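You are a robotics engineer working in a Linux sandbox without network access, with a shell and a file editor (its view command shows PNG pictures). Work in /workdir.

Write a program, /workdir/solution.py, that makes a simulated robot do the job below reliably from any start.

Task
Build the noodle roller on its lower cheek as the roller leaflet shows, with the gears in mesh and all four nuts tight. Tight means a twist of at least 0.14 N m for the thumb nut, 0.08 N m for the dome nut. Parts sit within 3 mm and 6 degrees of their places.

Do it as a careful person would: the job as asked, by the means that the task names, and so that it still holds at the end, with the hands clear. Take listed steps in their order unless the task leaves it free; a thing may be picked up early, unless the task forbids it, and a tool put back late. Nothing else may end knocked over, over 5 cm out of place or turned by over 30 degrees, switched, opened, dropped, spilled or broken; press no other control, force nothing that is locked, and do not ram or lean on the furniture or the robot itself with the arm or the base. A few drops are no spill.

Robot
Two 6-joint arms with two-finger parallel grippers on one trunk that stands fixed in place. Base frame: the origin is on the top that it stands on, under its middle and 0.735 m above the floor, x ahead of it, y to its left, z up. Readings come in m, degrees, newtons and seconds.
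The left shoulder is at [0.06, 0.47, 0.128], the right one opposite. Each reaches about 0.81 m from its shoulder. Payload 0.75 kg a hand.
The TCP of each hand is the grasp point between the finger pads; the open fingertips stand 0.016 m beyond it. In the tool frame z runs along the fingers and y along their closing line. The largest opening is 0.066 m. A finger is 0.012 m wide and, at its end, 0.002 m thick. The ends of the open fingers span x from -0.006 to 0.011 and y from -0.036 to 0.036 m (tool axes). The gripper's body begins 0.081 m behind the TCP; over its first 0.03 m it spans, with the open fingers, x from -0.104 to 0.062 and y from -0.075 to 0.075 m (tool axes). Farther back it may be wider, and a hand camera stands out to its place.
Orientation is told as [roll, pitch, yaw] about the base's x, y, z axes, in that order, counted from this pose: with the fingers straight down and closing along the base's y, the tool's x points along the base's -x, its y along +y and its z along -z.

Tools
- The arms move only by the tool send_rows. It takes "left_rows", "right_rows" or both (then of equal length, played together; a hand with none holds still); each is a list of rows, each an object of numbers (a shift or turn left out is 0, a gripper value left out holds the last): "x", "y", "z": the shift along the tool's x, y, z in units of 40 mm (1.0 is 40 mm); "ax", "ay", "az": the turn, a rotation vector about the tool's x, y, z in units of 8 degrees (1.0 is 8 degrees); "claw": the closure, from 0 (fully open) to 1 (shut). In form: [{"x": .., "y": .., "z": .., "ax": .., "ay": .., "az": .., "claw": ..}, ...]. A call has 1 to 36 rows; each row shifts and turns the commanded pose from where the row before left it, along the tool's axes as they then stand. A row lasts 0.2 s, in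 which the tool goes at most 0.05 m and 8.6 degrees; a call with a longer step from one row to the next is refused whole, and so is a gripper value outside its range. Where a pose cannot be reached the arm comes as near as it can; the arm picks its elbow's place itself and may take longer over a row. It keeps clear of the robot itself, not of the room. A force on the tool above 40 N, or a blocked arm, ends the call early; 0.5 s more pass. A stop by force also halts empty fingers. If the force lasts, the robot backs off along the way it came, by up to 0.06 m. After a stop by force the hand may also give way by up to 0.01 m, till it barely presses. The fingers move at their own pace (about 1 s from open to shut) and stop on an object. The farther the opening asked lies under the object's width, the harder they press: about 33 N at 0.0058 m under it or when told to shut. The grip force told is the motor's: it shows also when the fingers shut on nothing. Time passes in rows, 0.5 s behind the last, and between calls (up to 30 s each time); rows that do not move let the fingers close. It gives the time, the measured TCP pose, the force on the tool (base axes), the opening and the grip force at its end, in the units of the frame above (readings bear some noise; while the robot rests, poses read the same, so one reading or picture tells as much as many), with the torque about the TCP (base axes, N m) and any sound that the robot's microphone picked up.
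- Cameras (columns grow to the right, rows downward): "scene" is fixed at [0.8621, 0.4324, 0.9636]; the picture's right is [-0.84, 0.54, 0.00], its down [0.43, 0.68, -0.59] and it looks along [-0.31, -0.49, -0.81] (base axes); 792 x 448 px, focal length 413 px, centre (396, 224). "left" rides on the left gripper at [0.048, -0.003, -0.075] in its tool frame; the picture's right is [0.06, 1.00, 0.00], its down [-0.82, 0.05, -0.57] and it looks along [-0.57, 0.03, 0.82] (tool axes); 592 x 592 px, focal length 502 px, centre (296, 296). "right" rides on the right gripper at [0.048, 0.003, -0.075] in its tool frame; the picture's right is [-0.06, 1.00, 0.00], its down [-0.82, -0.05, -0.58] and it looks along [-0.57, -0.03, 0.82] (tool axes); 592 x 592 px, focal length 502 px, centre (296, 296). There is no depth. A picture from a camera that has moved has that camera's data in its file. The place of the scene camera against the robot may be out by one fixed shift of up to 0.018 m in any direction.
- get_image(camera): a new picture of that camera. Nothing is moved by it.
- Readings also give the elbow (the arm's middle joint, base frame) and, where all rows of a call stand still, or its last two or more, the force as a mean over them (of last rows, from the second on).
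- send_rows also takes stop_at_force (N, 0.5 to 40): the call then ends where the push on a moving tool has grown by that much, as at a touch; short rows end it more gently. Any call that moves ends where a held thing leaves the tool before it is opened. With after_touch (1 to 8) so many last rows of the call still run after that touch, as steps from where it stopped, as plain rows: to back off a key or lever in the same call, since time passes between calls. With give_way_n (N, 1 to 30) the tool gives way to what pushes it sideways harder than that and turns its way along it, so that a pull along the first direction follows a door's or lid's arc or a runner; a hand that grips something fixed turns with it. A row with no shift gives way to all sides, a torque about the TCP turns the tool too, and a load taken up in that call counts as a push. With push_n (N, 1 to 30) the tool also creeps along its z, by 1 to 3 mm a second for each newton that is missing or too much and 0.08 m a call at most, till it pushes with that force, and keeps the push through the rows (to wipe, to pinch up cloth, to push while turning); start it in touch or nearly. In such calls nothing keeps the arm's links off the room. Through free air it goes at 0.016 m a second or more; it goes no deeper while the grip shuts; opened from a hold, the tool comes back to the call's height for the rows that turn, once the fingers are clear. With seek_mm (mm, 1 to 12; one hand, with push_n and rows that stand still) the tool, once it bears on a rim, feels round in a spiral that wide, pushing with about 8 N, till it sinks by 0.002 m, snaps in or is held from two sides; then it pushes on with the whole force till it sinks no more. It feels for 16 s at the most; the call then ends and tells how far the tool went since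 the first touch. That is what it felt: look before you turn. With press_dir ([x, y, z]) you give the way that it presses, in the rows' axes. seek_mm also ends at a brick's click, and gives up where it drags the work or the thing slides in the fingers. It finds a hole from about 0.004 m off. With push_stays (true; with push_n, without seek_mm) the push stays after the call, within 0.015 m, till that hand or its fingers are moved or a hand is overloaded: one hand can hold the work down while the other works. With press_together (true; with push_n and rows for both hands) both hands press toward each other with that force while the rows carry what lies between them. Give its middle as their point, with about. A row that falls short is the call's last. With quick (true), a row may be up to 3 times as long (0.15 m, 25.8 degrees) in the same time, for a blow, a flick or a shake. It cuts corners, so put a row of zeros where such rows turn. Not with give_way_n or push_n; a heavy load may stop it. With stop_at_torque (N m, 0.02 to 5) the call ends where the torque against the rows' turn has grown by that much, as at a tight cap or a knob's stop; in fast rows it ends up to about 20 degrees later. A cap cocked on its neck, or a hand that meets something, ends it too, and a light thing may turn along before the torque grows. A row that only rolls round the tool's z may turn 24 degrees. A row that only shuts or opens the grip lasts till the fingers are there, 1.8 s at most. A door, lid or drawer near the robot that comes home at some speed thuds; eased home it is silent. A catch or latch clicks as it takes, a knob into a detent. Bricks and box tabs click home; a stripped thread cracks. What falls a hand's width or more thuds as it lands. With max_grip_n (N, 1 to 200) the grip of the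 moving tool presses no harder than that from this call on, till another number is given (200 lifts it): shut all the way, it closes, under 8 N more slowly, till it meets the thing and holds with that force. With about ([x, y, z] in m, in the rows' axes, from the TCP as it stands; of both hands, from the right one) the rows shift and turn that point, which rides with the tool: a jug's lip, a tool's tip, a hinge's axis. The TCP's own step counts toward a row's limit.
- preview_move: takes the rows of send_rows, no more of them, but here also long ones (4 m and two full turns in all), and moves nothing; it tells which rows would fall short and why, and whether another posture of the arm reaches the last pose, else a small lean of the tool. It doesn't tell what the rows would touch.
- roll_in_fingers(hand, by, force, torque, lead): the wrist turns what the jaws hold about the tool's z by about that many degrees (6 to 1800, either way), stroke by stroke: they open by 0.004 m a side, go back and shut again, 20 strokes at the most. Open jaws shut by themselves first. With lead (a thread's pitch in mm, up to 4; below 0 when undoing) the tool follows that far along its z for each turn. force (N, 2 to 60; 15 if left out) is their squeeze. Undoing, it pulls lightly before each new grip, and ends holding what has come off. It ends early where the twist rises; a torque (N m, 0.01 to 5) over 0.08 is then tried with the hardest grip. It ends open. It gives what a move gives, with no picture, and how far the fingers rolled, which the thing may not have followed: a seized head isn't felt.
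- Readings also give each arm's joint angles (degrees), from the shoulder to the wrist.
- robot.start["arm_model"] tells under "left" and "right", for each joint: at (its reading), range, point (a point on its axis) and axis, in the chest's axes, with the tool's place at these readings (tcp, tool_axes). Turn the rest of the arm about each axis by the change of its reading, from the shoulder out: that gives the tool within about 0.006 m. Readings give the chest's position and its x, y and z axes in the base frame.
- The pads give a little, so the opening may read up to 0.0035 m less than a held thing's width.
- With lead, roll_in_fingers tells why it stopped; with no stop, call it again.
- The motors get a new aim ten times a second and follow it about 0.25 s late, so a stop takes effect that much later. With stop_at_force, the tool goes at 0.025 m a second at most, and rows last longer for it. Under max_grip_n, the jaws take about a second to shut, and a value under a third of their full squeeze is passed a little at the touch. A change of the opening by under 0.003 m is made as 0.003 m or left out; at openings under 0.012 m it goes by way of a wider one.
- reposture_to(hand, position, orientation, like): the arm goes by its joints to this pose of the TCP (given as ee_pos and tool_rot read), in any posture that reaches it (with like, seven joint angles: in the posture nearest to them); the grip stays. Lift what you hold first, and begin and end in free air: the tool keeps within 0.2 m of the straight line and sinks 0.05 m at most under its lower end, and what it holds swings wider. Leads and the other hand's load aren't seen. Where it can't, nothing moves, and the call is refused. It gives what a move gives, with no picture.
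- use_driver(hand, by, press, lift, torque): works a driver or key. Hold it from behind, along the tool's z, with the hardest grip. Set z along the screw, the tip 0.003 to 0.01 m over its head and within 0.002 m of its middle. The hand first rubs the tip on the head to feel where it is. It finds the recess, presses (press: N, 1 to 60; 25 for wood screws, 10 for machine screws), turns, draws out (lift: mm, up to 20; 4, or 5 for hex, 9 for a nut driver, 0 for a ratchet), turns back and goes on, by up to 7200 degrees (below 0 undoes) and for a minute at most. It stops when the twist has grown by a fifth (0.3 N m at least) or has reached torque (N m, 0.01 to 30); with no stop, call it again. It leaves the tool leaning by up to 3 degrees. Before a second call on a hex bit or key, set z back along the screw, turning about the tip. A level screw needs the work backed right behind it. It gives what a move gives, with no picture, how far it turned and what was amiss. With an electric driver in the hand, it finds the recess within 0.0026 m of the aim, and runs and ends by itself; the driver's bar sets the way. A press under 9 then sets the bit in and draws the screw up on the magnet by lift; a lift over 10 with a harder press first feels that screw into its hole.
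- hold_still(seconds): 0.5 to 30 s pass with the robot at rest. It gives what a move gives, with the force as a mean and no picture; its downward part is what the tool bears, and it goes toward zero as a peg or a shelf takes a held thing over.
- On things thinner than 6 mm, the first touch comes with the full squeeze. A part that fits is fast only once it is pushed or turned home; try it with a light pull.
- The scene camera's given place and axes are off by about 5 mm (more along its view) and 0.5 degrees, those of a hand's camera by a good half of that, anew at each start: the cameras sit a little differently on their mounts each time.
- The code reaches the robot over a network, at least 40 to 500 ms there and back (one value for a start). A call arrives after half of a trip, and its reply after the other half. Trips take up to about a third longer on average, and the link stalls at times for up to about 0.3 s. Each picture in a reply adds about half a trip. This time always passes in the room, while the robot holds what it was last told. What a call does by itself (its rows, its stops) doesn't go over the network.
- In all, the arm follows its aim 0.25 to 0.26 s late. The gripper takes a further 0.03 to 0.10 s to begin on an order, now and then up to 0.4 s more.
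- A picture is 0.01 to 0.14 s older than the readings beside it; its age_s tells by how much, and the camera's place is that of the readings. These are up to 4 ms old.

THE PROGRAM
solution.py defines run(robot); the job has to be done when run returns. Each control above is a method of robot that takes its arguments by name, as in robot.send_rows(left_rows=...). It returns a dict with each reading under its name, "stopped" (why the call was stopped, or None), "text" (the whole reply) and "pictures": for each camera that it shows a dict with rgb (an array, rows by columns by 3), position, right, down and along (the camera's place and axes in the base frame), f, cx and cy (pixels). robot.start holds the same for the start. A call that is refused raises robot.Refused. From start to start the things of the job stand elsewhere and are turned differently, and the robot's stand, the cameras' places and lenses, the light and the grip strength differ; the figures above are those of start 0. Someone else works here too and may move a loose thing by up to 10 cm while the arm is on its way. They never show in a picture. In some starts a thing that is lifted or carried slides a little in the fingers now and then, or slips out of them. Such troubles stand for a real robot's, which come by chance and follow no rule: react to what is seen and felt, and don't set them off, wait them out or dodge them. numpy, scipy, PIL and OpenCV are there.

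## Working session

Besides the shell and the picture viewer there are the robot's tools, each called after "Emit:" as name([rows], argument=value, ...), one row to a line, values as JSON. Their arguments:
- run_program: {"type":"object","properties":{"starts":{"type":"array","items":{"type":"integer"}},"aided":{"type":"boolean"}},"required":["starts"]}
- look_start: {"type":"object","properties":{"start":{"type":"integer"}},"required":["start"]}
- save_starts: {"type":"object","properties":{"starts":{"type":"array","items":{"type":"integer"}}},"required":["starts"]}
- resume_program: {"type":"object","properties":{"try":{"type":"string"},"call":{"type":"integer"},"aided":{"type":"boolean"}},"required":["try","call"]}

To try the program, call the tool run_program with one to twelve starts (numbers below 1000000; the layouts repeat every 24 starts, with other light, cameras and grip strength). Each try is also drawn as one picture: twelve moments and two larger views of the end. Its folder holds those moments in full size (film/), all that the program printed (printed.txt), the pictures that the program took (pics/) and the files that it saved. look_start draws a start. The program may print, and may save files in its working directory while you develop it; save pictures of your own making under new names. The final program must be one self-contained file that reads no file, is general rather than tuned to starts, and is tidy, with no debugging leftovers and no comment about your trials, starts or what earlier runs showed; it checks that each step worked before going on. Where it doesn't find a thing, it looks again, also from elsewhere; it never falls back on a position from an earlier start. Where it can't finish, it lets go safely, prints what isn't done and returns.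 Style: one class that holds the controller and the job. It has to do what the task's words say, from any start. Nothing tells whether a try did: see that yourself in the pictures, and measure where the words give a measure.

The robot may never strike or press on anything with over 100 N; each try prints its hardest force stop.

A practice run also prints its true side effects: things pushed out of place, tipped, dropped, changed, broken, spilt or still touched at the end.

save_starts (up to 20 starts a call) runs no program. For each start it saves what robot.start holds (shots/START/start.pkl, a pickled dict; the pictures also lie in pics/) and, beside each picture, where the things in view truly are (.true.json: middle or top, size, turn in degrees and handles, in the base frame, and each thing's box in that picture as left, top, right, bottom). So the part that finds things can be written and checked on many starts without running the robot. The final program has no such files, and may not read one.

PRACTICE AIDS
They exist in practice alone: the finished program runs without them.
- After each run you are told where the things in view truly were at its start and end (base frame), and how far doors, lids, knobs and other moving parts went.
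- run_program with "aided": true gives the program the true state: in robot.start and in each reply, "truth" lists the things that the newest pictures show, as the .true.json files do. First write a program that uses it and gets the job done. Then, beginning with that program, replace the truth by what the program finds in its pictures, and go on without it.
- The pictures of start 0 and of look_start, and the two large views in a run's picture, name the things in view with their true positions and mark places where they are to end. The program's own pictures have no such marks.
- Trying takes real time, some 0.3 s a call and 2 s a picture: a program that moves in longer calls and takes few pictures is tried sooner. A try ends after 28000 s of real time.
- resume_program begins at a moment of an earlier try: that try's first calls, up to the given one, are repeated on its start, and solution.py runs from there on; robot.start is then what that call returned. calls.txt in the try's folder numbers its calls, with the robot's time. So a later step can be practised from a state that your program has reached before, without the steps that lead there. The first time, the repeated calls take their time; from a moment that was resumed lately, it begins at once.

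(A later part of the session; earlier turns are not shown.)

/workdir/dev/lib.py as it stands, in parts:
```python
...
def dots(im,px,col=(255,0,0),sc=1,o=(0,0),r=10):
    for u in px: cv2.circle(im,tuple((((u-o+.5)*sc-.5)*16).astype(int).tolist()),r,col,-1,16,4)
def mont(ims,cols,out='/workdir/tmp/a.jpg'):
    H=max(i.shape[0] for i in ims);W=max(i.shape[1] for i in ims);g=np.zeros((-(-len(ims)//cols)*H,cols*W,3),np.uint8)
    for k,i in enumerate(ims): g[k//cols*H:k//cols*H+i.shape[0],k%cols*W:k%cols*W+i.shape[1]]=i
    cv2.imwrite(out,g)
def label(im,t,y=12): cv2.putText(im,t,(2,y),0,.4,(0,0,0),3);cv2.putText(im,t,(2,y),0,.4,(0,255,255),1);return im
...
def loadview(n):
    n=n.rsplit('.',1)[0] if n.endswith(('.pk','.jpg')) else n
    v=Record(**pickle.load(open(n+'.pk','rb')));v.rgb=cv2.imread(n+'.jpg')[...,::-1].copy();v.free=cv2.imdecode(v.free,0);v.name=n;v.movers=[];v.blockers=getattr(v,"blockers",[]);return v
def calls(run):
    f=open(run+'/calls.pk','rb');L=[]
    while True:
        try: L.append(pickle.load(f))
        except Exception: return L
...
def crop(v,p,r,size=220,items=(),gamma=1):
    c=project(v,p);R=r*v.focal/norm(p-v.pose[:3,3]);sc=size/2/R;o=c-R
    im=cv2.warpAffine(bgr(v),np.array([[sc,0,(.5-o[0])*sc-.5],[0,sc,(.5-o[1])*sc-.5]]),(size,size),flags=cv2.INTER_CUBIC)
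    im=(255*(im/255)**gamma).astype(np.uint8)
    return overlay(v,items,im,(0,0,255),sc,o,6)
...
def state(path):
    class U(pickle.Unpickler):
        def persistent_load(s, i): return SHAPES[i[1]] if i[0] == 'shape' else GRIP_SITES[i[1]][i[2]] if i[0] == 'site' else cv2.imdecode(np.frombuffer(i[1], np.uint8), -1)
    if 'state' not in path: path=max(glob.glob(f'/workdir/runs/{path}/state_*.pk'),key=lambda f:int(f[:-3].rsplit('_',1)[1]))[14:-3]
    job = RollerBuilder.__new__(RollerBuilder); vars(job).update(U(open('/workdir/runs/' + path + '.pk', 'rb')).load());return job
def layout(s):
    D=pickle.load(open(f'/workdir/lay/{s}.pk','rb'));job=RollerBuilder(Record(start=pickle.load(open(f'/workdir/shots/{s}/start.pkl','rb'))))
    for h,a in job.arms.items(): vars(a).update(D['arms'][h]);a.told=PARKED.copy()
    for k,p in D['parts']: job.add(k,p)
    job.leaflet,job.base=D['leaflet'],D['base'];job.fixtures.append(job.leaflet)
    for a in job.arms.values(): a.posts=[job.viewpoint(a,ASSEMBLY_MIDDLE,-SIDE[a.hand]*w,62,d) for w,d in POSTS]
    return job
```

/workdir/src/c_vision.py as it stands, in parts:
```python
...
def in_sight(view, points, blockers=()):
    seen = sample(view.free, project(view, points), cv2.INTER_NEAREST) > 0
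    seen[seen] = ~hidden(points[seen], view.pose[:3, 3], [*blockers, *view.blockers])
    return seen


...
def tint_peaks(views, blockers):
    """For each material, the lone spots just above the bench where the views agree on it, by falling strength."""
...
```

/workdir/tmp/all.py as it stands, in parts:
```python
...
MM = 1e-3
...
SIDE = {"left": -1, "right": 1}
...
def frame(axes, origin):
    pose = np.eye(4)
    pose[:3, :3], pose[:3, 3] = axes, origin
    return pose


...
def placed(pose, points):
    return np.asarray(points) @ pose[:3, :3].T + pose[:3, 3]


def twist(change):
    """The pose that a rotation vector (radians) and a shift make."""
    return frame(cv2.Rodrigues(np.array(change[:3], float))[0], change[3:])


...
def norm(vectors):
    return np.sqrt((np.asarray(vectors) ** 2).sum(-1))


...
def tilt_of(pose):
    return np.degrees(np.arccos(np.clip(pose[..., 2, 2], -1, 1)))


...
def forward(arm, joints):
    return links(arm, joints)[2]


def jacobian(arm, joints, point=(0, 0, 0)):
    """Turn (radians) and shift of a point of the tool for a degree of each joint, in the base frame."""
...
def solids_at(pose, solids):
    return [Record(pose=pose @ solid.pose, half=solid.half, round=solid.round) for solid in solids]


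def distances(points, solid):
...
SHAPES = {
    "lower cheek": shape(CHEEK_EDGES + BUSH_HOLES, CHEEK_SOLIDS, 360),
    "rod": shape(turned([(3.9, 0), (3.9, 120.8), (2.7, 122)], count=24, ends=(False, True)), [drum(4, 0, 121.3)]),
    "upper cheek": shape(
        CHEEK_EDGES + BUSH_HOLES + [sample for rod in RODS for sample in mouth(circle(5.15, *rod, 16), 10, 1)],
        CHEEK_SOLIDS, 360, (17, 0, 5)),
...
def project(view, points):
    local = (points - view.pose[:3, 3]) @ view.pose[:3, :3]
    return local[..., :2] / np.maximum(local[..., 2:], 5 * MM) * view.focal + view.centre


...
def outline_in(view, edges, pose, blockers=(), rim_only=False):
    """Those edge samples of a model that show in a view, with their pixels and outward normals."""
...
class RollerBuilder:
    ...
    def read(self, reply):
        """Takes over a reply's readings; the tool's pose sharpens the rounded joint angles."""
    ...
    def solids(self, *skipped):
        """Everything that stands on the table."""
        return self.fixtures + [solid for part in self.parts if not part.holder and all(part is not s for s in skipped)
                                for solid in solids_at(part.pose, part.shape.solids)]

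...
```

View /workdir/tmp/a.jpg

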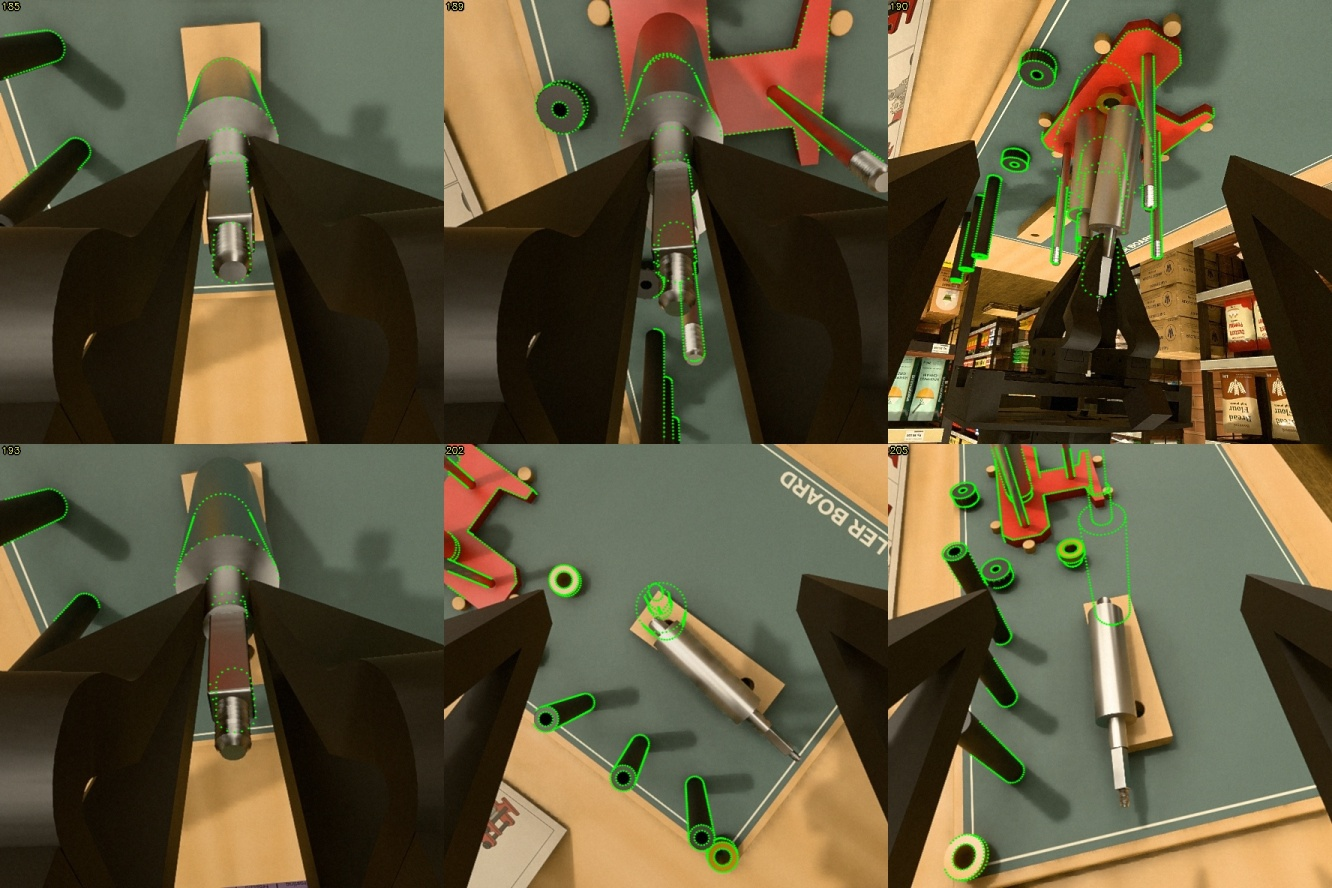

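```bash
cd /workdir && sed -n 1,330p src/c_vision.py | grep -n "^def " ; awk '/^def make_view/,/^def locate_mount|^def find_board|^def mask_fingers/' src/c_vision.py | head -0; python3 - <<'E'
import re
t=open('/workdir/src/c_vision.py').read()
fs=re.split(r'\n(?=def |[A-Z_]+ = )',t)
for f in fs:
    n=f.split('(')[0][4:]
    if n in('make_view','closeups','outline_in','in_sight','fit_bodies','fit_shape','agreement','search','at_rest','resting','varied','moved','edge_offsets','edge_profile','profiles','contrasts','sample') or f.startswith(('ATTITUDES','LYING','RESTS','MATERIALS','UPRIGHT')): print(f.rstrip())
print([f.split('(')[0][4:24] for f in fs])
E
```

```text
5:def picture_pose(picture):
10:def make_view(picture, pose):
16:def project(view, points):
21:def sample(image, pixels, method=cv2.INTER_LINEAR):
29:def in_sight(view, points, blockers=()):
35:def mask_fingers(view, mount, opening):
45:def blurred(image, sigma):
49:def light(view, sigma=0.8):
54:def redness(view):
59:def white_line(view):
66:def outline_in(view, edges, pose, blockers=(), rim_only=False):
83:def snap(image, outline, reach, ridge=False):
99:def fit_motions(freedoms, measure, reaches):
132:def slide(image, outline, reach, step):
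141:def locate_camera(view, cheeks, blockers, doubt):
179:def locate_mount(views, mount):
215:def plan_view(view, image, height, xs, ys):
221:def find_board(view):
246:def find_leaflet(view):
264:def closeups(views, point, radius, sharpness):
286:def varied(views, point, count):
300:def fit_bodies(bodies, freedoms, views, reaches, blockers):
315:def moved(pose, motions, movers):
321:def fit_shape(shape, pose, views, spread, reaches, blockers=(), pivot=None):
327:def agreement(shape, pose, views, blockers=()):
def make_view(picture, pose):
    rgb = np.ascontiguousarray(picture["rgb"], np.uint8)
    return Record(rgb=rgb, pose=pose, focal=picture["f"], centre=np.array([picture["cx"], picture["cy"]]) - 0.5,
                  free=np.ones(rgb.shape[:2], np.uint8), movers=[], blockers=[])
def sample(image, pixels, method=cv2.INTER_LINEAR):
    """The image's values at pixel places of any shape; zero outside of it."""
    if not pixels.size:
        return np.zeros(pixels.shape[:-1] + image.shape[2:], image.dtype)
    table = np.clip(pixels, -9, 9999).astype(np.float32).reshape(-1, pixels.shape[-2], 2)
    return cv2.remap(image, table, None, method).reshape(pixels.shape[:-1] + image.shape[2:])
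def in_sight(view, points, blockers=()):
    seen = sample(view.free, project(view, points), cv2.INTER_NEAREST) > 0
    seen[seen] = ~hidden(points[seen], view.pose[:3, 3], [*blockers, *view.blockers])
    return seen
def outline_in(view, edges, pose, blockers=(), rim_only=False):
    """Those edge samples of a model that show in a view, with their pixels and outward normals."""
    sight = placed(inverse(pose), view.pose[:3, 3]) - edges[:, :3]
    first, second = (sight * edges[:, 6:9]).sum(1) > 0, (sight * edges[:, 9:12]).sum(1) > 0
    rim = first != second
    shown = np.flatnonzero(rim if rim_only else rim | (first & (edges[:, 12] > 0)))
    shown = shown[in_sight(view, placed(pose, edges[shown, :3]), blockers)]
    edges = edges[shown]
    points = placed(pose, edges[:, :3])
    pixels = project(view, points)
    along = project(view, placed(pose, edges[:, :3] + edges[:, 3:6] * edges[:, 13:])) - pixels
    normals = unit(along[:, ::-1] * (1, -1))
    outward = project(view, placed(pose, edges[:, :3] + (edges[:, 6:9] + edges[:, 9:12]) * MM)) - pixels
    normals[(normals * outward).sum(1) < 0] *= -1
    return Record(points=points, pixels=pixels, normals=normals, lengths=norm(along))
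def closeups(views, point, radius, sharpness):
    """Cut-outs round a point, at no more than so many pixels to the millimetre, the nearest first."""
    found = []
    for view in sorted(views, key=lambda view: norm(point - view.pose[:3, 3])):
        depth = placed(inverse(view.pose), point)[2]
        if depth < 0.03:
            continue
        middle, half = project(view, point), 1.2 * radius * view.focal / depth + 8
        (left, top), (right, bottom) = np.clip([middle - half, middle + half], 0, view.free.shape[::-1]).astype(int)
        free = view.free[top:bottom, left:right]
        if min(free.shape) < 16 or free.sum() < 0.15 * min(4 * half ** 2, view.free.size):
            continue
        zoom = min(1.0, sharpness * depth / MM / view.focal)
        rgb, free = (cv2.resize(image, None, fx=zoom, fy=zoom, interpolation=cv2.INTER_AREA)
                     for image in (view.rgb[top:bottom, left:right], free))
        found.append(Record(rgb=rgb, free=free, pose=view.pose, focal=view.focal * zoom,
                            centre=(view.centre - (left, top) + 0.5) * zoom - 0.5,
                            movers=view.movers, blockers=view.blockers))
        found[-1].light = light(found[-1])
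    return found
def varied(views, point, count):
    """So many views of a point that are near to it and differ in their direction."""
    chosen = []

    def worth(view):
        ray = view.pose[:3, 3] - point
        novelty = min([norm(unit(ray) - unit(other.pose[:3, 3] - point)) for other in chosen], default=1)
        return np.sqrt(novelty) / norm(ray)

    while len(chosen) < min(count, len(views)):
        chosen.append(max(views, key=worth))
    return chosen
def fit_bodies(bodies, freedoms, views, reaches, blockers):
    """The motions that bring bodies (shape, pose, numbers of its motions) onto the edges in the close-ups."""
    def measure(motions, reach):
        for view in views:
            poses = [moved(pose, motions, movers + view.movers) for _, pose, movers in bodies]
            solids = [solid for body, pose in zip(bodies, poses) for solid in solids_at(pose, body[0].solids)]
            for (shape, _, movers), pose in zip(bodies, poses):
                outline = outline_in(view, shape.edges, pose, [*solids, *blockers])
                offsets, strength = snap(view.light, outline, reach)
                weights = np.clip(strength / 0.2, 0, 1) ** 2 * np.clip(outline.lengths / 4, 0, 1)
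                yield view, outline, offsets, weights, movers + view.movers

    return fit_motions(freedoms, measure, reaches)[0]
def moved(pose, motions, movers):
    for k in movers:
        pose = motions[k] @ pose
    return pose
def fit_shape(shape, pose, views, spread, reaches, blockers=(), pivot=None):
    """The pose at which a part's edges meet those in the close-ups."""
    pivot = shift(*placed(pose, shape.middle)) if pivot is None else pivot
    return fit_bodies([(shape, pose, [0])], [(pivot, spread)], views, reaches, blockers)[0] @ pose
def agreement(shape, pose, views, blockers=()):
    """The share of a part's outline that the close-ups confirm."""
    solids, confirmed, total = solids_at(pose, shape.solids) + list(blockers), 0.0, 15.0
    for view in views:
        outline = outline_in(view, shape.edges, pose, solids)
        offsets, strength = snap(view.light, outline, 3)
        confirmed += outline.lengths @ (np.exp(-(offsets / 1.2) ** 2) * np.clip(strength / 0.15 - 0.1, 0, 1))
        total += outline.lengths.sum()
    return confirmed / total


# ---------------------------------------------------------------- finding loose parts
def search(shape, attitudes, views, place, reach, blockers):
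    """The pose of a part that lies near a place in one of these attitudes, and the share of its outline seen."""
    views = varied([view for view in views if in_sight(view, place[None] + (0, 0, 8 * MM), blockers)[0]], place, 5)
    coarse, half = closeups(views[:4], place, shape.radius + reach, 1.4), int(1.4 * reach / MM) + 12
    if not coarse:
        return None, 0.0
    windows = [edge_windows(view, half) for view in coarse]
    steps = np.arange(-reach, reach + MM, 1.5 * MM)
    inside = distances(place * (1, 1, 0), block((-80, -380, -99), (250, 380, 99))) < -reach
    shifts = np.stack(grid(steps, steps, np.linspace(BOARD_TOP, 0, 1 if inside else 6) - BOARD_TOP / 2), 1)
    cells = [np.clip(np.round(project(view, place + shifts) - project(view, place)), -half, half).astype(int) + half
             for view in coarse]
    guesses = []
    for attitude in attitudes:
        pose = resting(shape, attitude, (*place[:2], BOARD_TOP / 2))
        score = np.zeros(len(shifts))
        for view, window, cell in zip(coarse, windows, cells):
            outline = outline_in(view, shape.edges, pose, solids_at(pose, shape.solids[:4]))
            columns, rows = np.round(outline.pixels).astype(int).T
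            seen = window[np.round(heading(outline.normals) / 22.5).astype(int) % 8, rows, columns]
            score += np.tensordot(outline.lengths.astype(np.float32), seen, 1)[cell[:, 1], cell[:, 0]]
        guesses.append((score.max(), shift(*shifts[score.argmax()]) @ pose))
    guesses = [pose for _, pose in sorted(guesses, key=lambda guess: -guess[0])]
    tilts = [round(float(tilt_of(pose))) for pose in guesses]
    guesses = [pose for rank, pose in enumerate(guesses) if tilts[:rank].count(tilts[rank]) < 2][:14]
    guesses = [fit_shape(shape, pose, coarse, [10, 10, 10, 3, 3, 3], (4, 3, 3, 2)) for pose in guesses]
    guesses.sort(key=lambda pose: -agreement(shape, pose, coarse, blockers))
    return best_fit(shape, guesses[:3], closeups(views, place, shape.radius + reach, 1.6), blockers)
def at_rest(shape, pose):
    """A fitted pose, set exactly level on the board or the table where it nearly is so."""
    middle, tilt = placed(pose, shape.middle), tilt_of(pose)
    reversible = shape is SHAPES["gear"] or shape is SHAPES["upper cheek"] or shape is SHAPES["sleeve"]
    if reversible and pose[2, 2] < pose[0, 2] / 3 - 1e-6:
        return at_rest(shape, pose @ shift(z=2 * shape.middle[2]) @ spin("x", 180))
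    if not shape.period:
        pose = shift(*middle) @ spin("z", heading(pose[:3, 2])) @ spin("y", tilt) @ shift(*-shape.middle)
    level = shift(*middle) @ spin("z", yaw_of(pose)) @ spin("x", 180 * (tilt > 90)) @ shift(*-shape.middle)
    for ground in (0, BOARD_TOP):
        drop = placed(level, shape.edges[:, :3])[:, 2].min() - ground
        if abs(wrapped(tilt, 180)) < 9 and abs(drop) < 1.5 * MM:
            return shift(z=-drop) @ level
    return pose
def resting(shape, attitude, place):
    """The pose of a part that rests in an attitude with its middle over a place."""
    pose = attitude @ shift(*-shape.middle)
    return shift(*place) @ shift(z=-placed(pose, shape.edges[:, :3])[:, 2].min()) @ pose
LYING = [long_attitudes([(90, 0)], 4), long_attitudes([(82, 0), (98, 0)], 4)]
ATTITUDES = {
    "bush": ANY_WAY, "dome nut": ANY_WAY, "thumb nut": ANY_WAY, "crank": [CRANK_UP, CRANK_OVER],
    "gear": [round_attitudes([0], (0, 7.5, 15, 22.5)), round_attitudes([15, 30, 45, 60, 75, 90], (0, 10, 20))],
    "sleeve": [[np.eye(4)] + LYING[0][:45], LYING[1][:90]], "short roller": LYING, "long roller": LYING,
    "upper cheek": [long_attitudes([(0, 0)], 3), long_attitudes([(10, 0), (-10, 0), (0, 8), (0, -8)])],
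}
MATERIALS = {"red": ["upper cheek"], "white": ["gear"], "black": ["sleeve", "thumb nut"], "brass": ["bush", "dome nut"],
             "steel": ["crank", "long roller", "short roller"]}
RESTS = {**dict.fromkeys(["bush", "thumb nut", "dome nut", "sleeve", "gear"], [np.eye(4)] + ON_SIDE),
         "crank": long_attitudes([(11, 0), (0, 89), (0, -89)], 30),
         "short roller": ON_SIDE, "long roller": ON_SIDE, "upper cheek": [np.eye(4)]}
['--------------------', 'picture_pose', 'make_view', 'project', 'sample', 'in_sight', 'mask_fingers', 'blurred', 'light', 'redness', 'white_line', 'outline_in', 'snap', 'fit_motions', 'slide', 'locate_camera', 'K = np.array', 'locate_mount', 'ER_RIDGE = np.array', 'plan_view', 'find_board', 'find_leaflet', 'closeups', 'varied', 'fit_bodies', 'moved', 'fit_shape', 'agreement', 'ramp', 'colour_logs', 'mat_colour', 'tints', 'tint_peaks', 'edge_windows', 'search', 'best_fit', 'at_rest', 'resting', 'round_attitudes', 'long_attitudes', 'WAY = [round_attitud', 'K_UP = long_attitude', 'K_OVER = long_attitu', 'G = [long_attitudes', 'TUDES = {\n    "bush"', 'RIALS = {"red": ["up', 'IDE = long_attitudes', 'S = {**dict.fromkeys']
```

```bash
cd /workdir && python3 - <<'E'
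import re
t=open('/workdir/src/c_vision.py').read()
fs=re.split(r'\n(?=def |[A-Z_]+ = )',t)
for f in fs:
    n=f.split('(')[0][4:]
    if n in('light','snap','fit_motions','edge_windows','best_fit'): print(f.rstrip())
E
cat >> dev/lib.py <<'E'
def aims(run,n):
    "commanded poses (base frame) of each row of call n"
    L=calls('/workdir/runs/'+run);A={}
    for i,(name,k,o) in enumerate(L[:n+1]):
        if name=='reposture_to': A[k['hand']]=frame(Rotation.from_euler('xyz',k['orientation'],degrees=True).as_matrix()*(-1,1,-1),k['position'])
        for h in A:
            out=[]
            for w in k.get(h+'_rows',[]): A[h]=A[h]@twist(np.r_[np.radians([8*w.get(c,0) for c in('ax','ay','az')]),[.04*w.get(c,0) for c in 'xyz']]);out.append(A[h])
            if i==n and out: return np.array(out)
E
python3 - <<'E'
exec(open('/workdir/dev/lib.py').read())
print((180-tilt_of(np.vstack([aims('022_start10',186),aims('022_start10',187)]))).round())
E
dev/lg 022_start0 | awk '($1>=305 && $1<=330) || ($1>=755 && $1<=785)' | grep -v " grip "; dev/lg 022_start8 | awk '$1>=970 && $1<=1015'| grep -v " see "; dev/lg 022_start4 | awk '$1>=385 && $1<=450'| grep -v " see "
```

```text
def light(view, sigma=0.8):
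    """Colours on a linear scale, on which a blurred edge keeps its place."""
    return blurred(cv2.LUT(view.rgb, (np.arange(256, dtype=np.float32) / 255) ** 2.2), sigma)
def snap(image, outline, reach, ridge=False):
    """For each sample, how far along its normal the nearest strong edge (or ridge) lies, and its strength."""
    steps = np.arange(-reach - 1, reach + 1.1, 0.5)
    profile = sample(image, outline.pixels[:, None] + outline.normals[:, None] * steps[:, None], cv2.INTER_CUBIC)
    response = profile[:, 1:-1] if ridge else profile[:, :-2] - profile[:, 2:]
    if response.ndim == 3:
        response = norm(response / (profile.mean(1, keepdims=True) + 0.012))
    before, here, after = response[:, :-2], response[:, 1:-1], response[:, 2:]
    peaks = np.maximum(here, 0) * ((here >= before) & (here > after))
    best = (np.sqrt(peaks) * np.exp(-(steps[2:-2] / reach) ** 2)).argmax(1)
    rows = np.arange(len(best))
    before, here, after = before[rows, best], here[rows, best], after[rows, best]
    fine = 0.25 * (before - after) / np.minimum(before - 2 * here + after, -1e-6)
    return steps[best + 2] + np.clip(fine, -0.25, 0.25), peaks[rows, best]
def fit_motions(freedoms, measure, reaches):
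    """The motions that bring models onto measured edges, and the information gained about them.

    Each freedom is a pivot frame and how far things may turn about (degrees) and move along (mm) its axes.
    measure(motions, reach) yields (view, outline, offsets, weights, numbers of the motions that move the outline).
    """
    spreads = np.array([spread for _, spread in freedoms]) * np.repeat([np.radians(1), MM], 3)
    prior, change = np.diag(1 / spreads.ravel() ** 2), np.zeros(spreads.shape)
    motions, information = [np.eye(4)] * len(freedoms), None
    for reach in reaches:
        slopes, offsets, weights = [np.zeros((0, change.size))], [[]], [[]]
        for view, outline, offset, weight, movers in measure(motions, reach):
            local = (outline.points - view.pose[:3, 3]) @ view.pose[:3, :3]
            pull = np.c_[outline.normals, -(outline.normals * local[:, :2]).sum(1) / local[:, 2]]
            pull = (pull * view.focal / local[:, 2:]) @ view.pose[:3, :3].T
            slopes.append(np.zeros((len(pull), change.size)))
            for k in movers:
                axes, origin = freedoms[k][0][:3, :3], freedoms[k][0][:3, 3]
                levers = (outline.points - origin) @ axes - change[k, 3:]
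                slopes[-1][:, 6 * k:6 * k + 6] = np.c_[np.cross(levers, pull @ axes), pull @ axes]
            offsets.append(offset)
            weights.append(weight)
        slopes, offsets, weights = np.vstack(slopes), np.concatenate(offsets), np.concatenate(weights)
        step = np.zeros(change.size)
        for scale in reach * np.array([1, 0.5, 0.3, 0.25]):
            trust = weights / (1 + ((offsets - slopes @ step) / scale) ** 2) ** 2 / (0.5 * reach) ** 2
            information = slopes.T @ (slopes * trust[:, None])
            step = np.linalg.solve(information + prior, slopes.T @ (trust * offsets) - prior @ change.ravel())
        change += step.reshape(change.shape)
        motions = [pivot @ twist(part) @ inverse(pivot) for (pivot, _), part in zip(freedoms, change)]
    return motions, information
def edge_windows(view, half):
    """For eight directions and every pixel, the edge strength in the window round that pixel."""
    image = np.log(view.light + 0.012)
    right, down = cv2.Sobel(image, -1, 1, 0) / 8, cv2.Sobel(image, -1, 0, 1) / 8
    angles = np.arange(8) * np.pi / 8
    across = [norm(right * np.cos(angle) + down * np.sin(angle)) for angle in angles]
    maps = [np.maximum(across[k] - 1.5 * across[k - 4], 0) for k in range(8)]
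    maps = [image / (image + 0.12) for image in maps]
    maps = np.array([blurred(image, 0.9) - 0.7 * blurred(image, 3) - 0.06 for image in maps]) * view.free
    maps = np.pad(maps, ((0, 0), (half, half), (half, half)))
    return np.lib.stride_tricks.sliding_window_view(maps, (2 * half + 1,) * 2, axis=(1, 2))
def best_fit(shape, guesses, views, blockers):
    """Fits a resting part from each guess, and then from the best one's look-alikes."""
    def fitted(guess):
        pose = fit_shape(shape, guess, views, [8, 8, 8, 3, 3, 3], (4, 3, 2, 2), blockers)
        share = agreement(shape, pose, views, blockers)
        afloat = abs(clearance(placed(pose, shape.edges[:, :3]), 0, blockers)) / MM
        trust = 1 - 0.25 * ramp(afloat, 1.2, 3.5)
        return share * trust, pose

    best = max(map(fitted, guesses), key=lambda fit: fit[0])
    centred = best[1] @ shift(*shape.middle)
    turns = {0: [spin("x", 180)], 90: [spin("z", 30), spin("z", 60)], 360: []}[shape.period]
    alike = [centred @ turn @ shift(*-shape.middle) @ shift(z=lift) for turn in turns
             for lift in ([0] if shape.period else [0, -4 * MM, -8 * MM])]
    best = max([best, *map(fitted, alike)], key=lambda fit: fit[0])
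    return best[1], best[0]
[ 9. 11. 13. 15. 19. 22. 25. 29. 32. 36. 39. 42. 46. 49. 52. 55. 58. 53. 49. 45. 40. 36. 33. 29. 26. 24. 23. 23. 24. 25. 28. 32. 36. 40. 44. 39. 34. 28. 23. 18. 13. 11. 11. 10.  9.]
308 see [-.2 -.3 0 0 0 -.1] .82_A [0 0 -.4 -.3 .3 -.4] O [-.1 -.4 0] M [0 .3]
313 low 8 0 0 [-.4 .3 42.4]
314 low 8 0 0 [1.3 .5 30.3]
315 low 8 0 0 [2.3 0 25.2]
316 low 8 0 0 [2.7 .1 25.4]
317 low 2 2 1.3 [2.9 1.0 25.1]
318 low 2 4 1.3 [2.8 .7 25.2]
319 low 2 8 1.3 [2.4 1.0 24.9]
324 see [.1 -.4 .5 0 0 .5] .87_A [-.1 0 -.3 -.2 .3 -.4] O [-.2 -.4 0] M [-.1 0]
324 seated upper cheek [3.1 1.2 25.4] yaw .5
324 TROUBLE the upper cheek does not go home
764 see [-.1 0 0 0 0 0] .65_A [0 -.1 -.9 -.7 .8 .4] O [0 -.5 .7] M [.7 -.1]
766 low 8 0 0 [1.4 -1.9 14.9]
767 low 2 2 1.3 [-.8 .2 8.6]
772 see [-.9 0 0 .2 0 -.6] .32_A [0 -.1 -.7 -.8 .7 .4] O [0 -.6 .6] M [.1 -.1]
772 seated thumb nut [-.1 .8 11.9] yaw -.0
772 TROUBLE the thumb nut does not go home
782 confirm thumb nut [.5 -1.1 -.3 0 -.7 -.7] .35
976 low 8 0 0 [.7 -.6 2.9]
977 low 2 2 1.3 [.8 0 3.1]
978 low 2 4 1.3 [.7 -.5 2.9]
979 low 2 8 1.3 [.7 -.2 2.8]
980 low 2 16 1.3 [-.6 0 2.4]
985 seated crank [-.9 .3 3.0] yaw -.6
992 low 8 0 0 [-.3 -.7 2.9]
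993 low 2 2 1.3 [-.3 -.7 2.7]
994 low 2 4 1.3 [.1 -.5 2.7]
995 low 2 8 1.3 [-.5 -.1 2.5]
996 low 2 16 1.3 [-.1 -.5 2.1]
1001 seated crank [-.6 .7 2.0] yaw .8
1001 TROUBLE the crank does not go home
1011 confirm crank [-1.0 .6 .1 -.2 -.4 -1.2] .58
386 confirm bush [-.2 -.2 -.4 -.2 -.3 1.1] .42
391 pick bush right L45 c3 [.5 0 0] .68
395 grip bush [-.1 -.6 0 -.2 0 1.1] .69_0.0238
396 !! send_rows ['stopped in row 4 (right hand): the held thing left the tool; the commanded pose is now the measured one']
396 TROUBLE the right arm reported: stopped in row 4 (right hand): the held thing left the tool; the commanded pose is now the measured one
408 confirm bush [.5 .8 -.6 1.2 -1.1 -.1] .26
413 pick bush right L45 c3 [.8 -.3 0] .89
420 grip bush [0 -.6 0 -1.2 0 .4] .87_0.0235
421 !! send_rows ['heard: thud', 'stopped in row 6 (right hand): the held thing left the tool; the commanded pose is now the measured one']
421 TROUBLE the right arm reported: stopped in row 6 (right hand): the held thing left the tool; the commanded pose is now the measured one
433 confirm bush [-1.5 -1.0 -1.0 .6 -1.9 .2] .16
438 pick bush right L39 c4 [.1 0 0] .85
446 grip bush [0 2.0 0 0 0 -.1] .86_0.0235
450 grip bush [0 .6 0 0 0 -.2] .87_0.0235
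```

```bash
cd /workdir && cat > dev/zoom.py <<'E'
# zoom.py RUN kind radius_mm cols n n ... : crops round the part in work (n = RUN:n allowed, suffix r = raw)
exec(open('/workdir/dev/lib.py').read())
run,kind,r=sys.argv[1],sys.argv[2],float(sys.argv[3])*MM;ims=[]
for n in sys.argv[5:]:
    if '=' in n: kind,r=n.split('=');r=float(r)*MM;continue
    if ':' in n: run,n=n.split(':')
    v=loadview(f'/workdir/runs/{run}/v/{int(n.rstrip("r")):04d}');a=v.arm;T=a.base@forward(a,v.told+a.offsets)
    def pose(p):
        if p['held'] and norm((T@p['grip']-p['pose'])[:3,3])<(.1 if a.width>.06 else 9): return T@p['grip']
        return p['pose']
    P=[(p['kind'],pose(p)) for p in v.parts];S=[s for k,p in P for s in solids_at(p,SHAPES[k].solids)]
    W=[pose(p) for p in v.parts if p['kind']==kind and 'grip' in p and p['home'] is None] or [p for k,p in P if k==kind]
    w=min(W,key=lambda p:norm((p-T)[:3,3]));c=placed(w,SHAPES[kind].middle)
    size=int(os.environ.get('S',300));R=r*v.focal/norm(c-v.pose[:3,3]);im=crop(v,c,r,size,gamma=.7)
    if not n.endswith('r'):
        for k,p in P: dots(im,outline_in(v,SHAPES[k].edges,p,S).pixels,(0,255,0),size/2/R,project(v,c)-R,10)
    ims.append(label(im,n))
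mont(ims,int(sys.argv[4]))
E
ls runs/022_start8/v | grep jpg | awk -F. '$1>950 && $1<1015' | tr '\n' ' '; dev/lg 022_start8 | awk '$1>=950 && $1<=1002' | grep -E "see|grip|pick"; python3 dev/zoom.py 022_start8 crank 55 4 984 985 1000 1001 1005 1008 bush=35 022_start4:395 420
```

```text
0952.jpg 0955.jpg 0956.jpg 0967.jpg 0968.jpg 0984.jpg 0985.jpg 1000.jpg 1001.jpg 1005.jpg 1008.jpg 1011.jpg 1014.jpg 952 grip crank [-.3 0 0 .1 0 0] .75_0.0172
956 grip crank [0 -.2 0 0 0 -.1] .70_0.0172
956 see [-.5 .1 -.1 0 0 0] .70_A [0 0 -1.3 .4 -1.5 .1] O [0 -.6 -.1] M [.1 -.3]
968 see [-1.5 2.1 0 1.5 -.4 -1.1] .53_A [.2 .1 -1.3 .5 -1.4 -.2] O [.1 -.4 -.6] M [.5 -.1]
985 see [0 1.5 0 0 .5 -.5] .53_A [0 .1 -1.3 .7 -1.5 -.1] O [.3 -.5 -.3] M [.7 -.2]
1001 see [.4 1.1 -.4 .4 .1 -1.5] .55_A [0 .1 -1.3 .6 -1.5 -.1] O [.3 -.4 -.3] M [.3 -.7]
```

View /workdir/tmp/a.jpg

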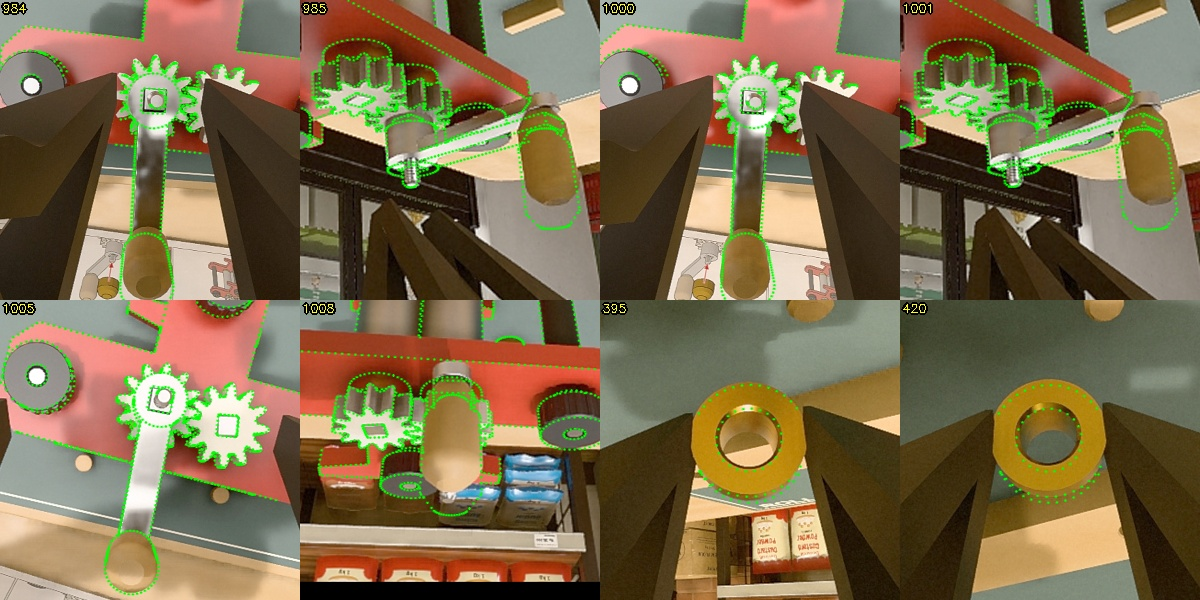

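```bash
cd /workdir
cat > tmp/t.py <<'E'
exec(open('/workdir/dev/lib.py').read())
import re
for s,rng in ((2,(660,940)),(8,(580,660)),(0,(540,740)),(22,(530,610))):
    run=f'022_start{s}';job=state(run);L=calls('/workdir/runs/'+run);out=[];last=0
    for l in open(f'/workdir/runs/{run}/log.txt'):
        m=re.match(r'\[(\d+) .*twist',l)
        if m and rng[0]<int(m[1])<rng[1]:
            n=int(m[1]);h='left' if 'left_rows' in L[n][1] else 'right';a=job.arms[h]
            job.read(L[n-1][2]);q0=a.told;job.read(L[n][2]);d=(a.told-q0)*[SIDE[h],1,1,SIDE[h],1,SIDE[h]]
            w=np.r_[L[n][2][h+'_torque'],L[n][2][h+'_ft_force']];tau=-np.degrees(w@jacobian(a,a.told))
            out.append(('| %d: '%n if n>last+1 else '')+'%.1f:%d (%.1f:%d)'%(d[5],tau[5]*1e3,d[3],tau[3]*1e3));last=n
    print(s,' '.join(out))
E
python3 tmp/t.py
```

```text
2 | 671: 11.8:-19 (-7.1:46) 3.6:10 (-2.1:-74) | 680: 11.5:-85 (-6.9:-60) 3.4:-104 (-2.2:-324) | 685: 11.6:-84 (-6.9:-158) 3.6:6 (-2.3:-157) | 692: 12.0:-66 (-7.3:-163) 3.5:-26 (-2.1:-476) | 712: 11.4:-22 (-6.9:-150) 3.8:-75 (-2.3:-159) | 719: 11.4:-80 (-6.9:-279) 3.7:22 (-2.1:-286) | 726: 11.6:-114 (-7.0:28) 3.6:-63 (-2.2:-355) | 733: 11.5:-76 (-6.9:161) 3.5:-116 (-2.1:-6) | 746: 11.5:-135 (-7.0:-263) 4.0:-43 (-2.5:-255) | 753: 11.4:-38 (-7.0:173) 4.0:-190 (-2.4:151) | 762: 11.2:-115 (-6.7:42) 3.6:-183 (-2.2:-27) | 772: 11.8:-225 (-7.4:-275) 4.1:-346 (-2.7:-200) 1.0:-372 (-0.9:-379) 0.9:-111 (-0.8:-261) 2.1:-274 (-1.4:-288) 2.1:-122 (-1.2:-420) | 790: 11.3:-94 (-6.8:-100) 3.6:-270 (-2.3:-185) 0.7:-294 (-0.8:-249) -1.6:-30 (0.1:-37) | 797: 11.6:-113 (-6.9:-43) 3.6:-283 (-2.3:-239) 1.2:-255 (-1.0:-367) 0.5:-201 (-0.6:-434) | 806: 11.5:15 (-6.8:152) 2.8:-298 (-2.1:-269) 0.9:-161 (-0.8:-161) | 814: 11.6:-102 (-7.2:-247) 3.1:-257 (-2.1:-364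) | 831: 11.5:-88 (-6.9:209) 3.6:-256 (-2.4:-64) | 840: 11.0:-150 (-6.7:-92) 3.2:-242 (-2.1:-13) | 847: 10.8:-103 (-6.5:72) 3.2:-223 (-2.1:-2) | 855: 11.6:-84 (-7.1:167) 3.2:-233 (-2.1:-104) | 867: 9.9:-212 (-6.2:5) 1.0:-202 (-0.7:-24) | 873: 10.3:-73 (-6.4:54) 1.1:-242 (-0.9:-168) | 879: 9.7:-180 (-6.0:-130) 1.0:-253 (-0.7:-28) | 885: 9.6:-190 (-5.9:-154) 1.0:-254 (-0.7:-304) | 905: 10.4:-99 (-6.4:-54) 1.0:-216 (-0.8:-229) 0.8:-320 (-0.7:-305) -0.0:-9 (-0.5:-141) 1.6:-153 (-1.2:-482) 1.8:-81 (-1.4:-79) | 917: 10.0:-176 (-6.1:0) 1.0:-210 (-0.7:8) 0.6:-147 (-0.7:-91) 1.8:-214 (-1.0:-239) 1.5:-213 (-0.9:-303) | 926: 10.2:-128 (-6.2:-267) 1.5:-158 (-0.9:-104) | 931: 10.1:-141 (-6.1:-158) 1.2:-209 (-0.7:-240) 0.6:-275 (-0.7:-334) 0.0:-132 (-0.3:-244) 1.2:-146 (-1.0:-287) 1.0:-409 (-1.2:-62)
8 | 591: 9.5:-26 (-4.7:6) 11.5:39 (-5.7:123) 9.1:129 (-4.9:255) | 597: 9.6:49 (-4.7:95) 11.9:92 (-6.0:63) 9.5:112 (-5.1:274) | 603: 9.4:-53 (-4.5:-218) 11.7:61 (-5.8:33) 9.4:184 (-5.2:332) 3.3:155 (-1.9:149) | 614: 8.6:146 (-4.2:155) 11.5:136 (-5.9:278) 9.2:153 (-5.0:262) | 625: 8.9:252 (-4.5:287) 2.4:153 (-1.2:263) 2.4:184 (-1.3:183) 2.6:174 (-1.4:298) 3.0:86 (-1.5:303) 9.1:139 (-5.0:185) | 636: 9.4:-13 (-4.6:48) 11.5:141 (-5.8:217) 9.3:170 (-5.0:176) 3.2:120 (-1.7:27) | 647: 8.8:212 (-4.4:238) 2.0:282 (-1.0:365) 2.4:233 (-1.1:154) 2.5:245 (-1.3:113) 2.4:276 (-1.2:121)
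0 | 546: 9.6:44 (-3.4:-169) 10.9:50 (-4.1:-171) 11.8:105 (-4.8:141) | 553: 9.7:63 (-3.5:-94) 10.9:71 (-4.1:22) 11.5:148 (-4.6:100) | 560: 9.2:136 (-3.4:175) 11.0:26 (-4.0:-149) 11.6:82 (-4.6:-115) | 568: 9.5:53 (-3.4:-55) 10.8:86 (-4.2:-79) 11.5:193 (-4.6:320) | 589: 9.5:162 (-3.4:-55) 10.5:160 (-4.1:-22) 11.6:313 (-4.9:-59) 2.2:376 (-0.9:-21) 2.2:421 (-0.9:124) 2.1:397 (-0.9:201) 0.2:277 (-0.0:-162) | 722: 11.9:-168 (-4.6:-205) 10.4:-288 (-3.9:-36) 2.0:-275 (-0.8:-6) 2.1:-288 (-0.9:-66) 1.8:-352 (-0.8:13) 2.0:-245 (-0.9:-112) | 737: 11.5:-132 (-4.4:62) 10.4:-429 (-4.0:-247) 2.2:-406 (-1.0:-5)
22 | 538: 9.6:57 (-4.3:-139) 11.5:88 (-5.5:24) 13.2:29 (-6.6:110) | 544: 9.3:-46 (-4.2:5) 11.1:68 (-5.0:-64) 13.3:86 (-6.6:-7) | 559: 9.1:-8 (-4.0:-118) 11.3:95 (-5.2:91) 12.6:178 (-6.3:162) | 574: 8.6:156 (-3.8:118) 11.1:217 (-5.3:141) 12.9:128 (-6.5:50) | 601: 9.0:252 (-4.0:281) 1.9:252 (-0.8:40) 2.2:221 (-1.0:427) 2.2:294 (-1.1:158) 2.1:335 (-1.1:345)
```

```bash
cd /workdir
dev/lg 022_start6 | awk '$1>=325 && $1<=440' | grep -v " see " | cut -c1-90 | head -22; grep detect runs/022_start6/log.txt | grep -E "bush|dome" | head -8; ls runs/022_start6/*.pk | tr '\n' ' '; cat > tmp/t.py <<'E'
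exec(open('/workdir/dev/lib.py').read())
job=state('022_start6/state_'+sys.argv[1]);j2=layout(6)
for j in job,j2:
    for p in j.parts:
        if p.kind=='bush' and p.home is None: print(p.pose[:3,3]*1e3,tilt_of(p.pose))
    print(j.leaflet.pose[:3,3], [a.offsets for a in j.arms.values()])
E
```

```text
328 pick bush right L-17 c1 [.3 0 0] .88
333 grip bush [0 0 0 0 0 .6] .89_0.0242
337 grip bush [0 0 0 0 0 0] .91_0.0242
339 low 8 0 0 [-.6 .2 21.4]
340 low 8 0 0 [.6 -.8 14.8]
341 low 8 0 0 [.1 .2 8.2]
342 low 8 0 0 [-.2 -.2 .6]
347 seated bush [-.1 -.1 .2] yaw -.0
433 confirm gear [-.1 -.6 0 .2 .2 0] .84
433 confirm gear [.1 -.7 0 .3 .3 0] .82
433 confirm thumb nut [-.7 .2 -.1 0 .4 -.1] .68
433 confirm thumb nut [.1 3.0 .1 -1. .1 -.3] .75
433 confirm thumb nut [-1.2 .3 -.1 -.7 -.3 -.4] .76
433 confirm dome nut [-1.4 1.1 0 .2 .1 -1.3] .73
433 confirm crank [-.4 -.3 0 .2 0 0] .77
433 TROUBLE no bush is found within reach
[91 118s] detect bush 0.79 0.35 [ 246. -288.   21.]
[91 118s] detect bush 0.81 0.17 [ 206. -208.   21.]
[91 118s] detect dome nut 0.43 0.11 [114. 132.  21.]
[91 118s] detect bush 0.83 0.09 [ 122. -188.   21.]
[91 118s] detect dome nut 0.72 0.05 [166. 412.   9.]
[91 118s] detect bush 0.47 0.04 [318.  24.   9.]
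[433 593s] detect bush 0.48 0.06 [ 314. -128.    9.]
[433 593s] detect bush 0.26 0.04 [ -34. -188.   21.]
runs/022_start6/calls.pk runs/022_start6/state_117.pk runs/022_start6/state_148.pk runs/022_start6/state_178.pk runs/022_start6/state_207.pk runs/022_start6/state_237.pk runs/022_start6/state_267.pk runs/022_start6/state_296.pk runs/022_start6/state_322.pk runs/022_start6/state_347.pk runs/022_start6/state_693.pk runs/022_start6/state_91.pk 
```

```bash
cd /workdir && python3 - <<'E'
import re
t=open('/workdir/src/c_vision.py').read()
fs=re.split(r'\n(?=def |[A-Z_]+ = )',t)
for f in fs:
    n=f.split('(')[0][4:]
    if n in('ramp','colour_logs','mat_colour','tints','tint_peaks'): print(f.rstrip())
E
cat >> dev/lib.py <<'E'
def surveyed(run):
    "first checkpoint with its survey views"
    f=min(glob.glob(f'/workdir/runs/{run}/state_*.pk'),key=lambda f:int(f[:-3].rsplit('_',1)[1]));job=state(f[14:-3]);n=int(f[:-3].rsplit('_',1)[1])
    job.views=[loadview(f) for f in sorted(glob.glob(f'/workdir/runs/{run}/v/*.pk')) if int(f[-7:-3])<=n]
    for v in job.views: a=v.arm=job.arms[v.arm.hand];v.pose=a.base@forward(a,v.told+a.offsets)@a.mount
    return job
E
cat > tmp/t.py <<'E'
exec(open('/workdir/dev/lib.py').read())
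job=surveyed('022_start6');p=placed(job.base,[.317,-.294,.008]);print(p,distances(p,job.leaflet))
print([q.pose[:3,3] for q in layout(6).parts if q.kind=='bush'])
V=[v for v in job.views if in_sight(v,p[None])[0]]
mont([crop(v,p,.05,200) for v in V],6)
job.parts=job.parts[:10];print([(round(a,3),(b*1e3).round()) for a,b in tint_peaks(job.views,job.solids())['brass']])
E
python3 tmp/t.py
```

```text
def ramp(values, low, high):
    return np.clip((values - low) / (high - low), 0, 1)
def colour_logs(view):
    """Red against green, green against blue, and brightness."""
    red, green, blue = cv2.split(np.log(light(view, 1.2) + 0.002))
    return cv2.merge([red - green, green - blue, green])
def mat_colour(view, blockers):
    x, y = grid(np.arange(-0.05, 0.22, 0.01), np.arange(-0.35, 0.35, 0.01))
    points = np.c_[x, y, np.full_like(x, BOARD_TOP)]
    logs = sample(colour_logs(view), project(view, points[in_sight(view, points, blockers)]))
    return np.r_[np.median(logs[:, :2], axis=0), np.percentile(logs[:, 2], 75)] if len(logs) > 100 else None
def tints(view):
    """How much each pixel looks like each material, judged against the mat."""
    warm, yellow, bright = cv2.split(colour_logs(view) - view.mat.astype(np.float32))
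    neutral = ramp(warm - 1.2 * yellow, 0.1, 0.24) * ramp(warm, 0.15, 0.25) * ramp(warm, 0.65, 0.55)
    dark = ramp(warm, 0.2, 0.3) * ramp(bright, -0.7, -1.1) * (warm < 1.1) * (yellow < 1.0)
    ground = cv2.morphologyEx(np.where(view.free, blurred(yellow, 3), 9), cv2.MORPH_OPEN, np.ones((111, 111)))
    maps = {"brass": ramp(yellow, 0.7, 1.4) * ramp(yellow - ground, 0.4, 0.9) * (bright > -1.6),
            "black": np.maximum(neutral * ramp(bright, 0.1, -0.3), dark),
            "white": neutral * ramp(bright, 0, 0.5), "steel": neutral * ramp(bright, -0.7, -0.3), "red": ramp(warm, 1.1, 1.4)}
    return {name: cv2.morphologyEx(image, cv2.MORPH_OPEN, np.ones((3, 3) if name == "brass" else (9, 9)))
            for name, image in maps.items()}
def tint_peaks(views, blockers):
    """For each material, the lone spots just above the bench where the views agree on it, by falling strength."""
    cell = 4 * MM
    xs, ys = np.arange(-0.23, 0.39, cell), np.arange(-0.54, 0.54, cell)
    x, y = grid(xs, ys)
    outside = distances(np.c_[x, y, 0 * x], BOARD).reshape(len(xs), len(ys))
    height = 0.021 - BOARD_TOP * ramp(outside, 0, 0.02)
    points, seen, sums = np.c_[x, y, height.ravel()], 0, {}
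    large = [solid for solid in blockers if solid.half.max() > 0.03]
    for view in views:
        sight = norm(points - view.pose[:3, 3]) < 0.52
        sight[sight] = in_sight(view, points[sight], large)
        sight = sight.reshape(len(xs), len(ys))
        seen = seen + sight
        for name, image in tints(view).items():
            sums[name] = sums.get(name, 0) + sight * plan_view(view, image, height, xs, ys)
    disc, peaks = cv2.getStructuringElement(cv2.MORPH_ELLIPSE, (17, 17)), {}
    for name, total in sums.items():
        expanse = cv2.morphologyEx(np.uint8(blurred((total + 0.01) / (seen + 0.01), 1) > 0.15), cv2.MORPH_OPEN, disc)
        share = blurred((total / (seen + 0.5)) ** 2 * (1 - cv2.dilate(expanse, np.ones((3, 3)))), 1.6)
        share *= np.exp(-outside / 0.05)
        tops = np.flatnonzero((share == cv2.dilate(share, np.ones((7, 7)))) & (share > 0.01))
        peaks[name] = [(share.flat[top], points[top]) for top in sorted(tops, key=share.item, reverse=True)]
    return peaks
[-0.11 -0.26  0.01] 0.019074656786303542
[array([ 0.25, -0.28,  0.01]), array([ 0.21, -0.21,  0.01]), array([ 0.12, -0.19,  0.01]), array([-0.11, -0.26,  0.02])]Traceback (most recent call last):
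  File "/workdir/tmp/t.py", line 6, in <module>
    job.parts=job.parts[:10];print([(round(a,3),(b*1e3).round()) for a,b in tint_peaks(job.views,job.solids())['brass']])
                                                                            ~~~~~~~~~~^^^^^^^^^^^^^^^^^^^^^^^^
  File "/workdir/tmp/all.py", line 868, in tint_peaks
    for name, image in tints(view).items():
                       ~~~~~^^^^^^
  File "/workdir/tmp/all.py", line 843, in tints
    warm, yellow, bright = cv2.split(colour_logs(view) - view.mat.astype(np.float32))
                                                         ^^^^^^^^
AttributeError: 'types.SimpleNamespace' object has no attribute 'mat'
```

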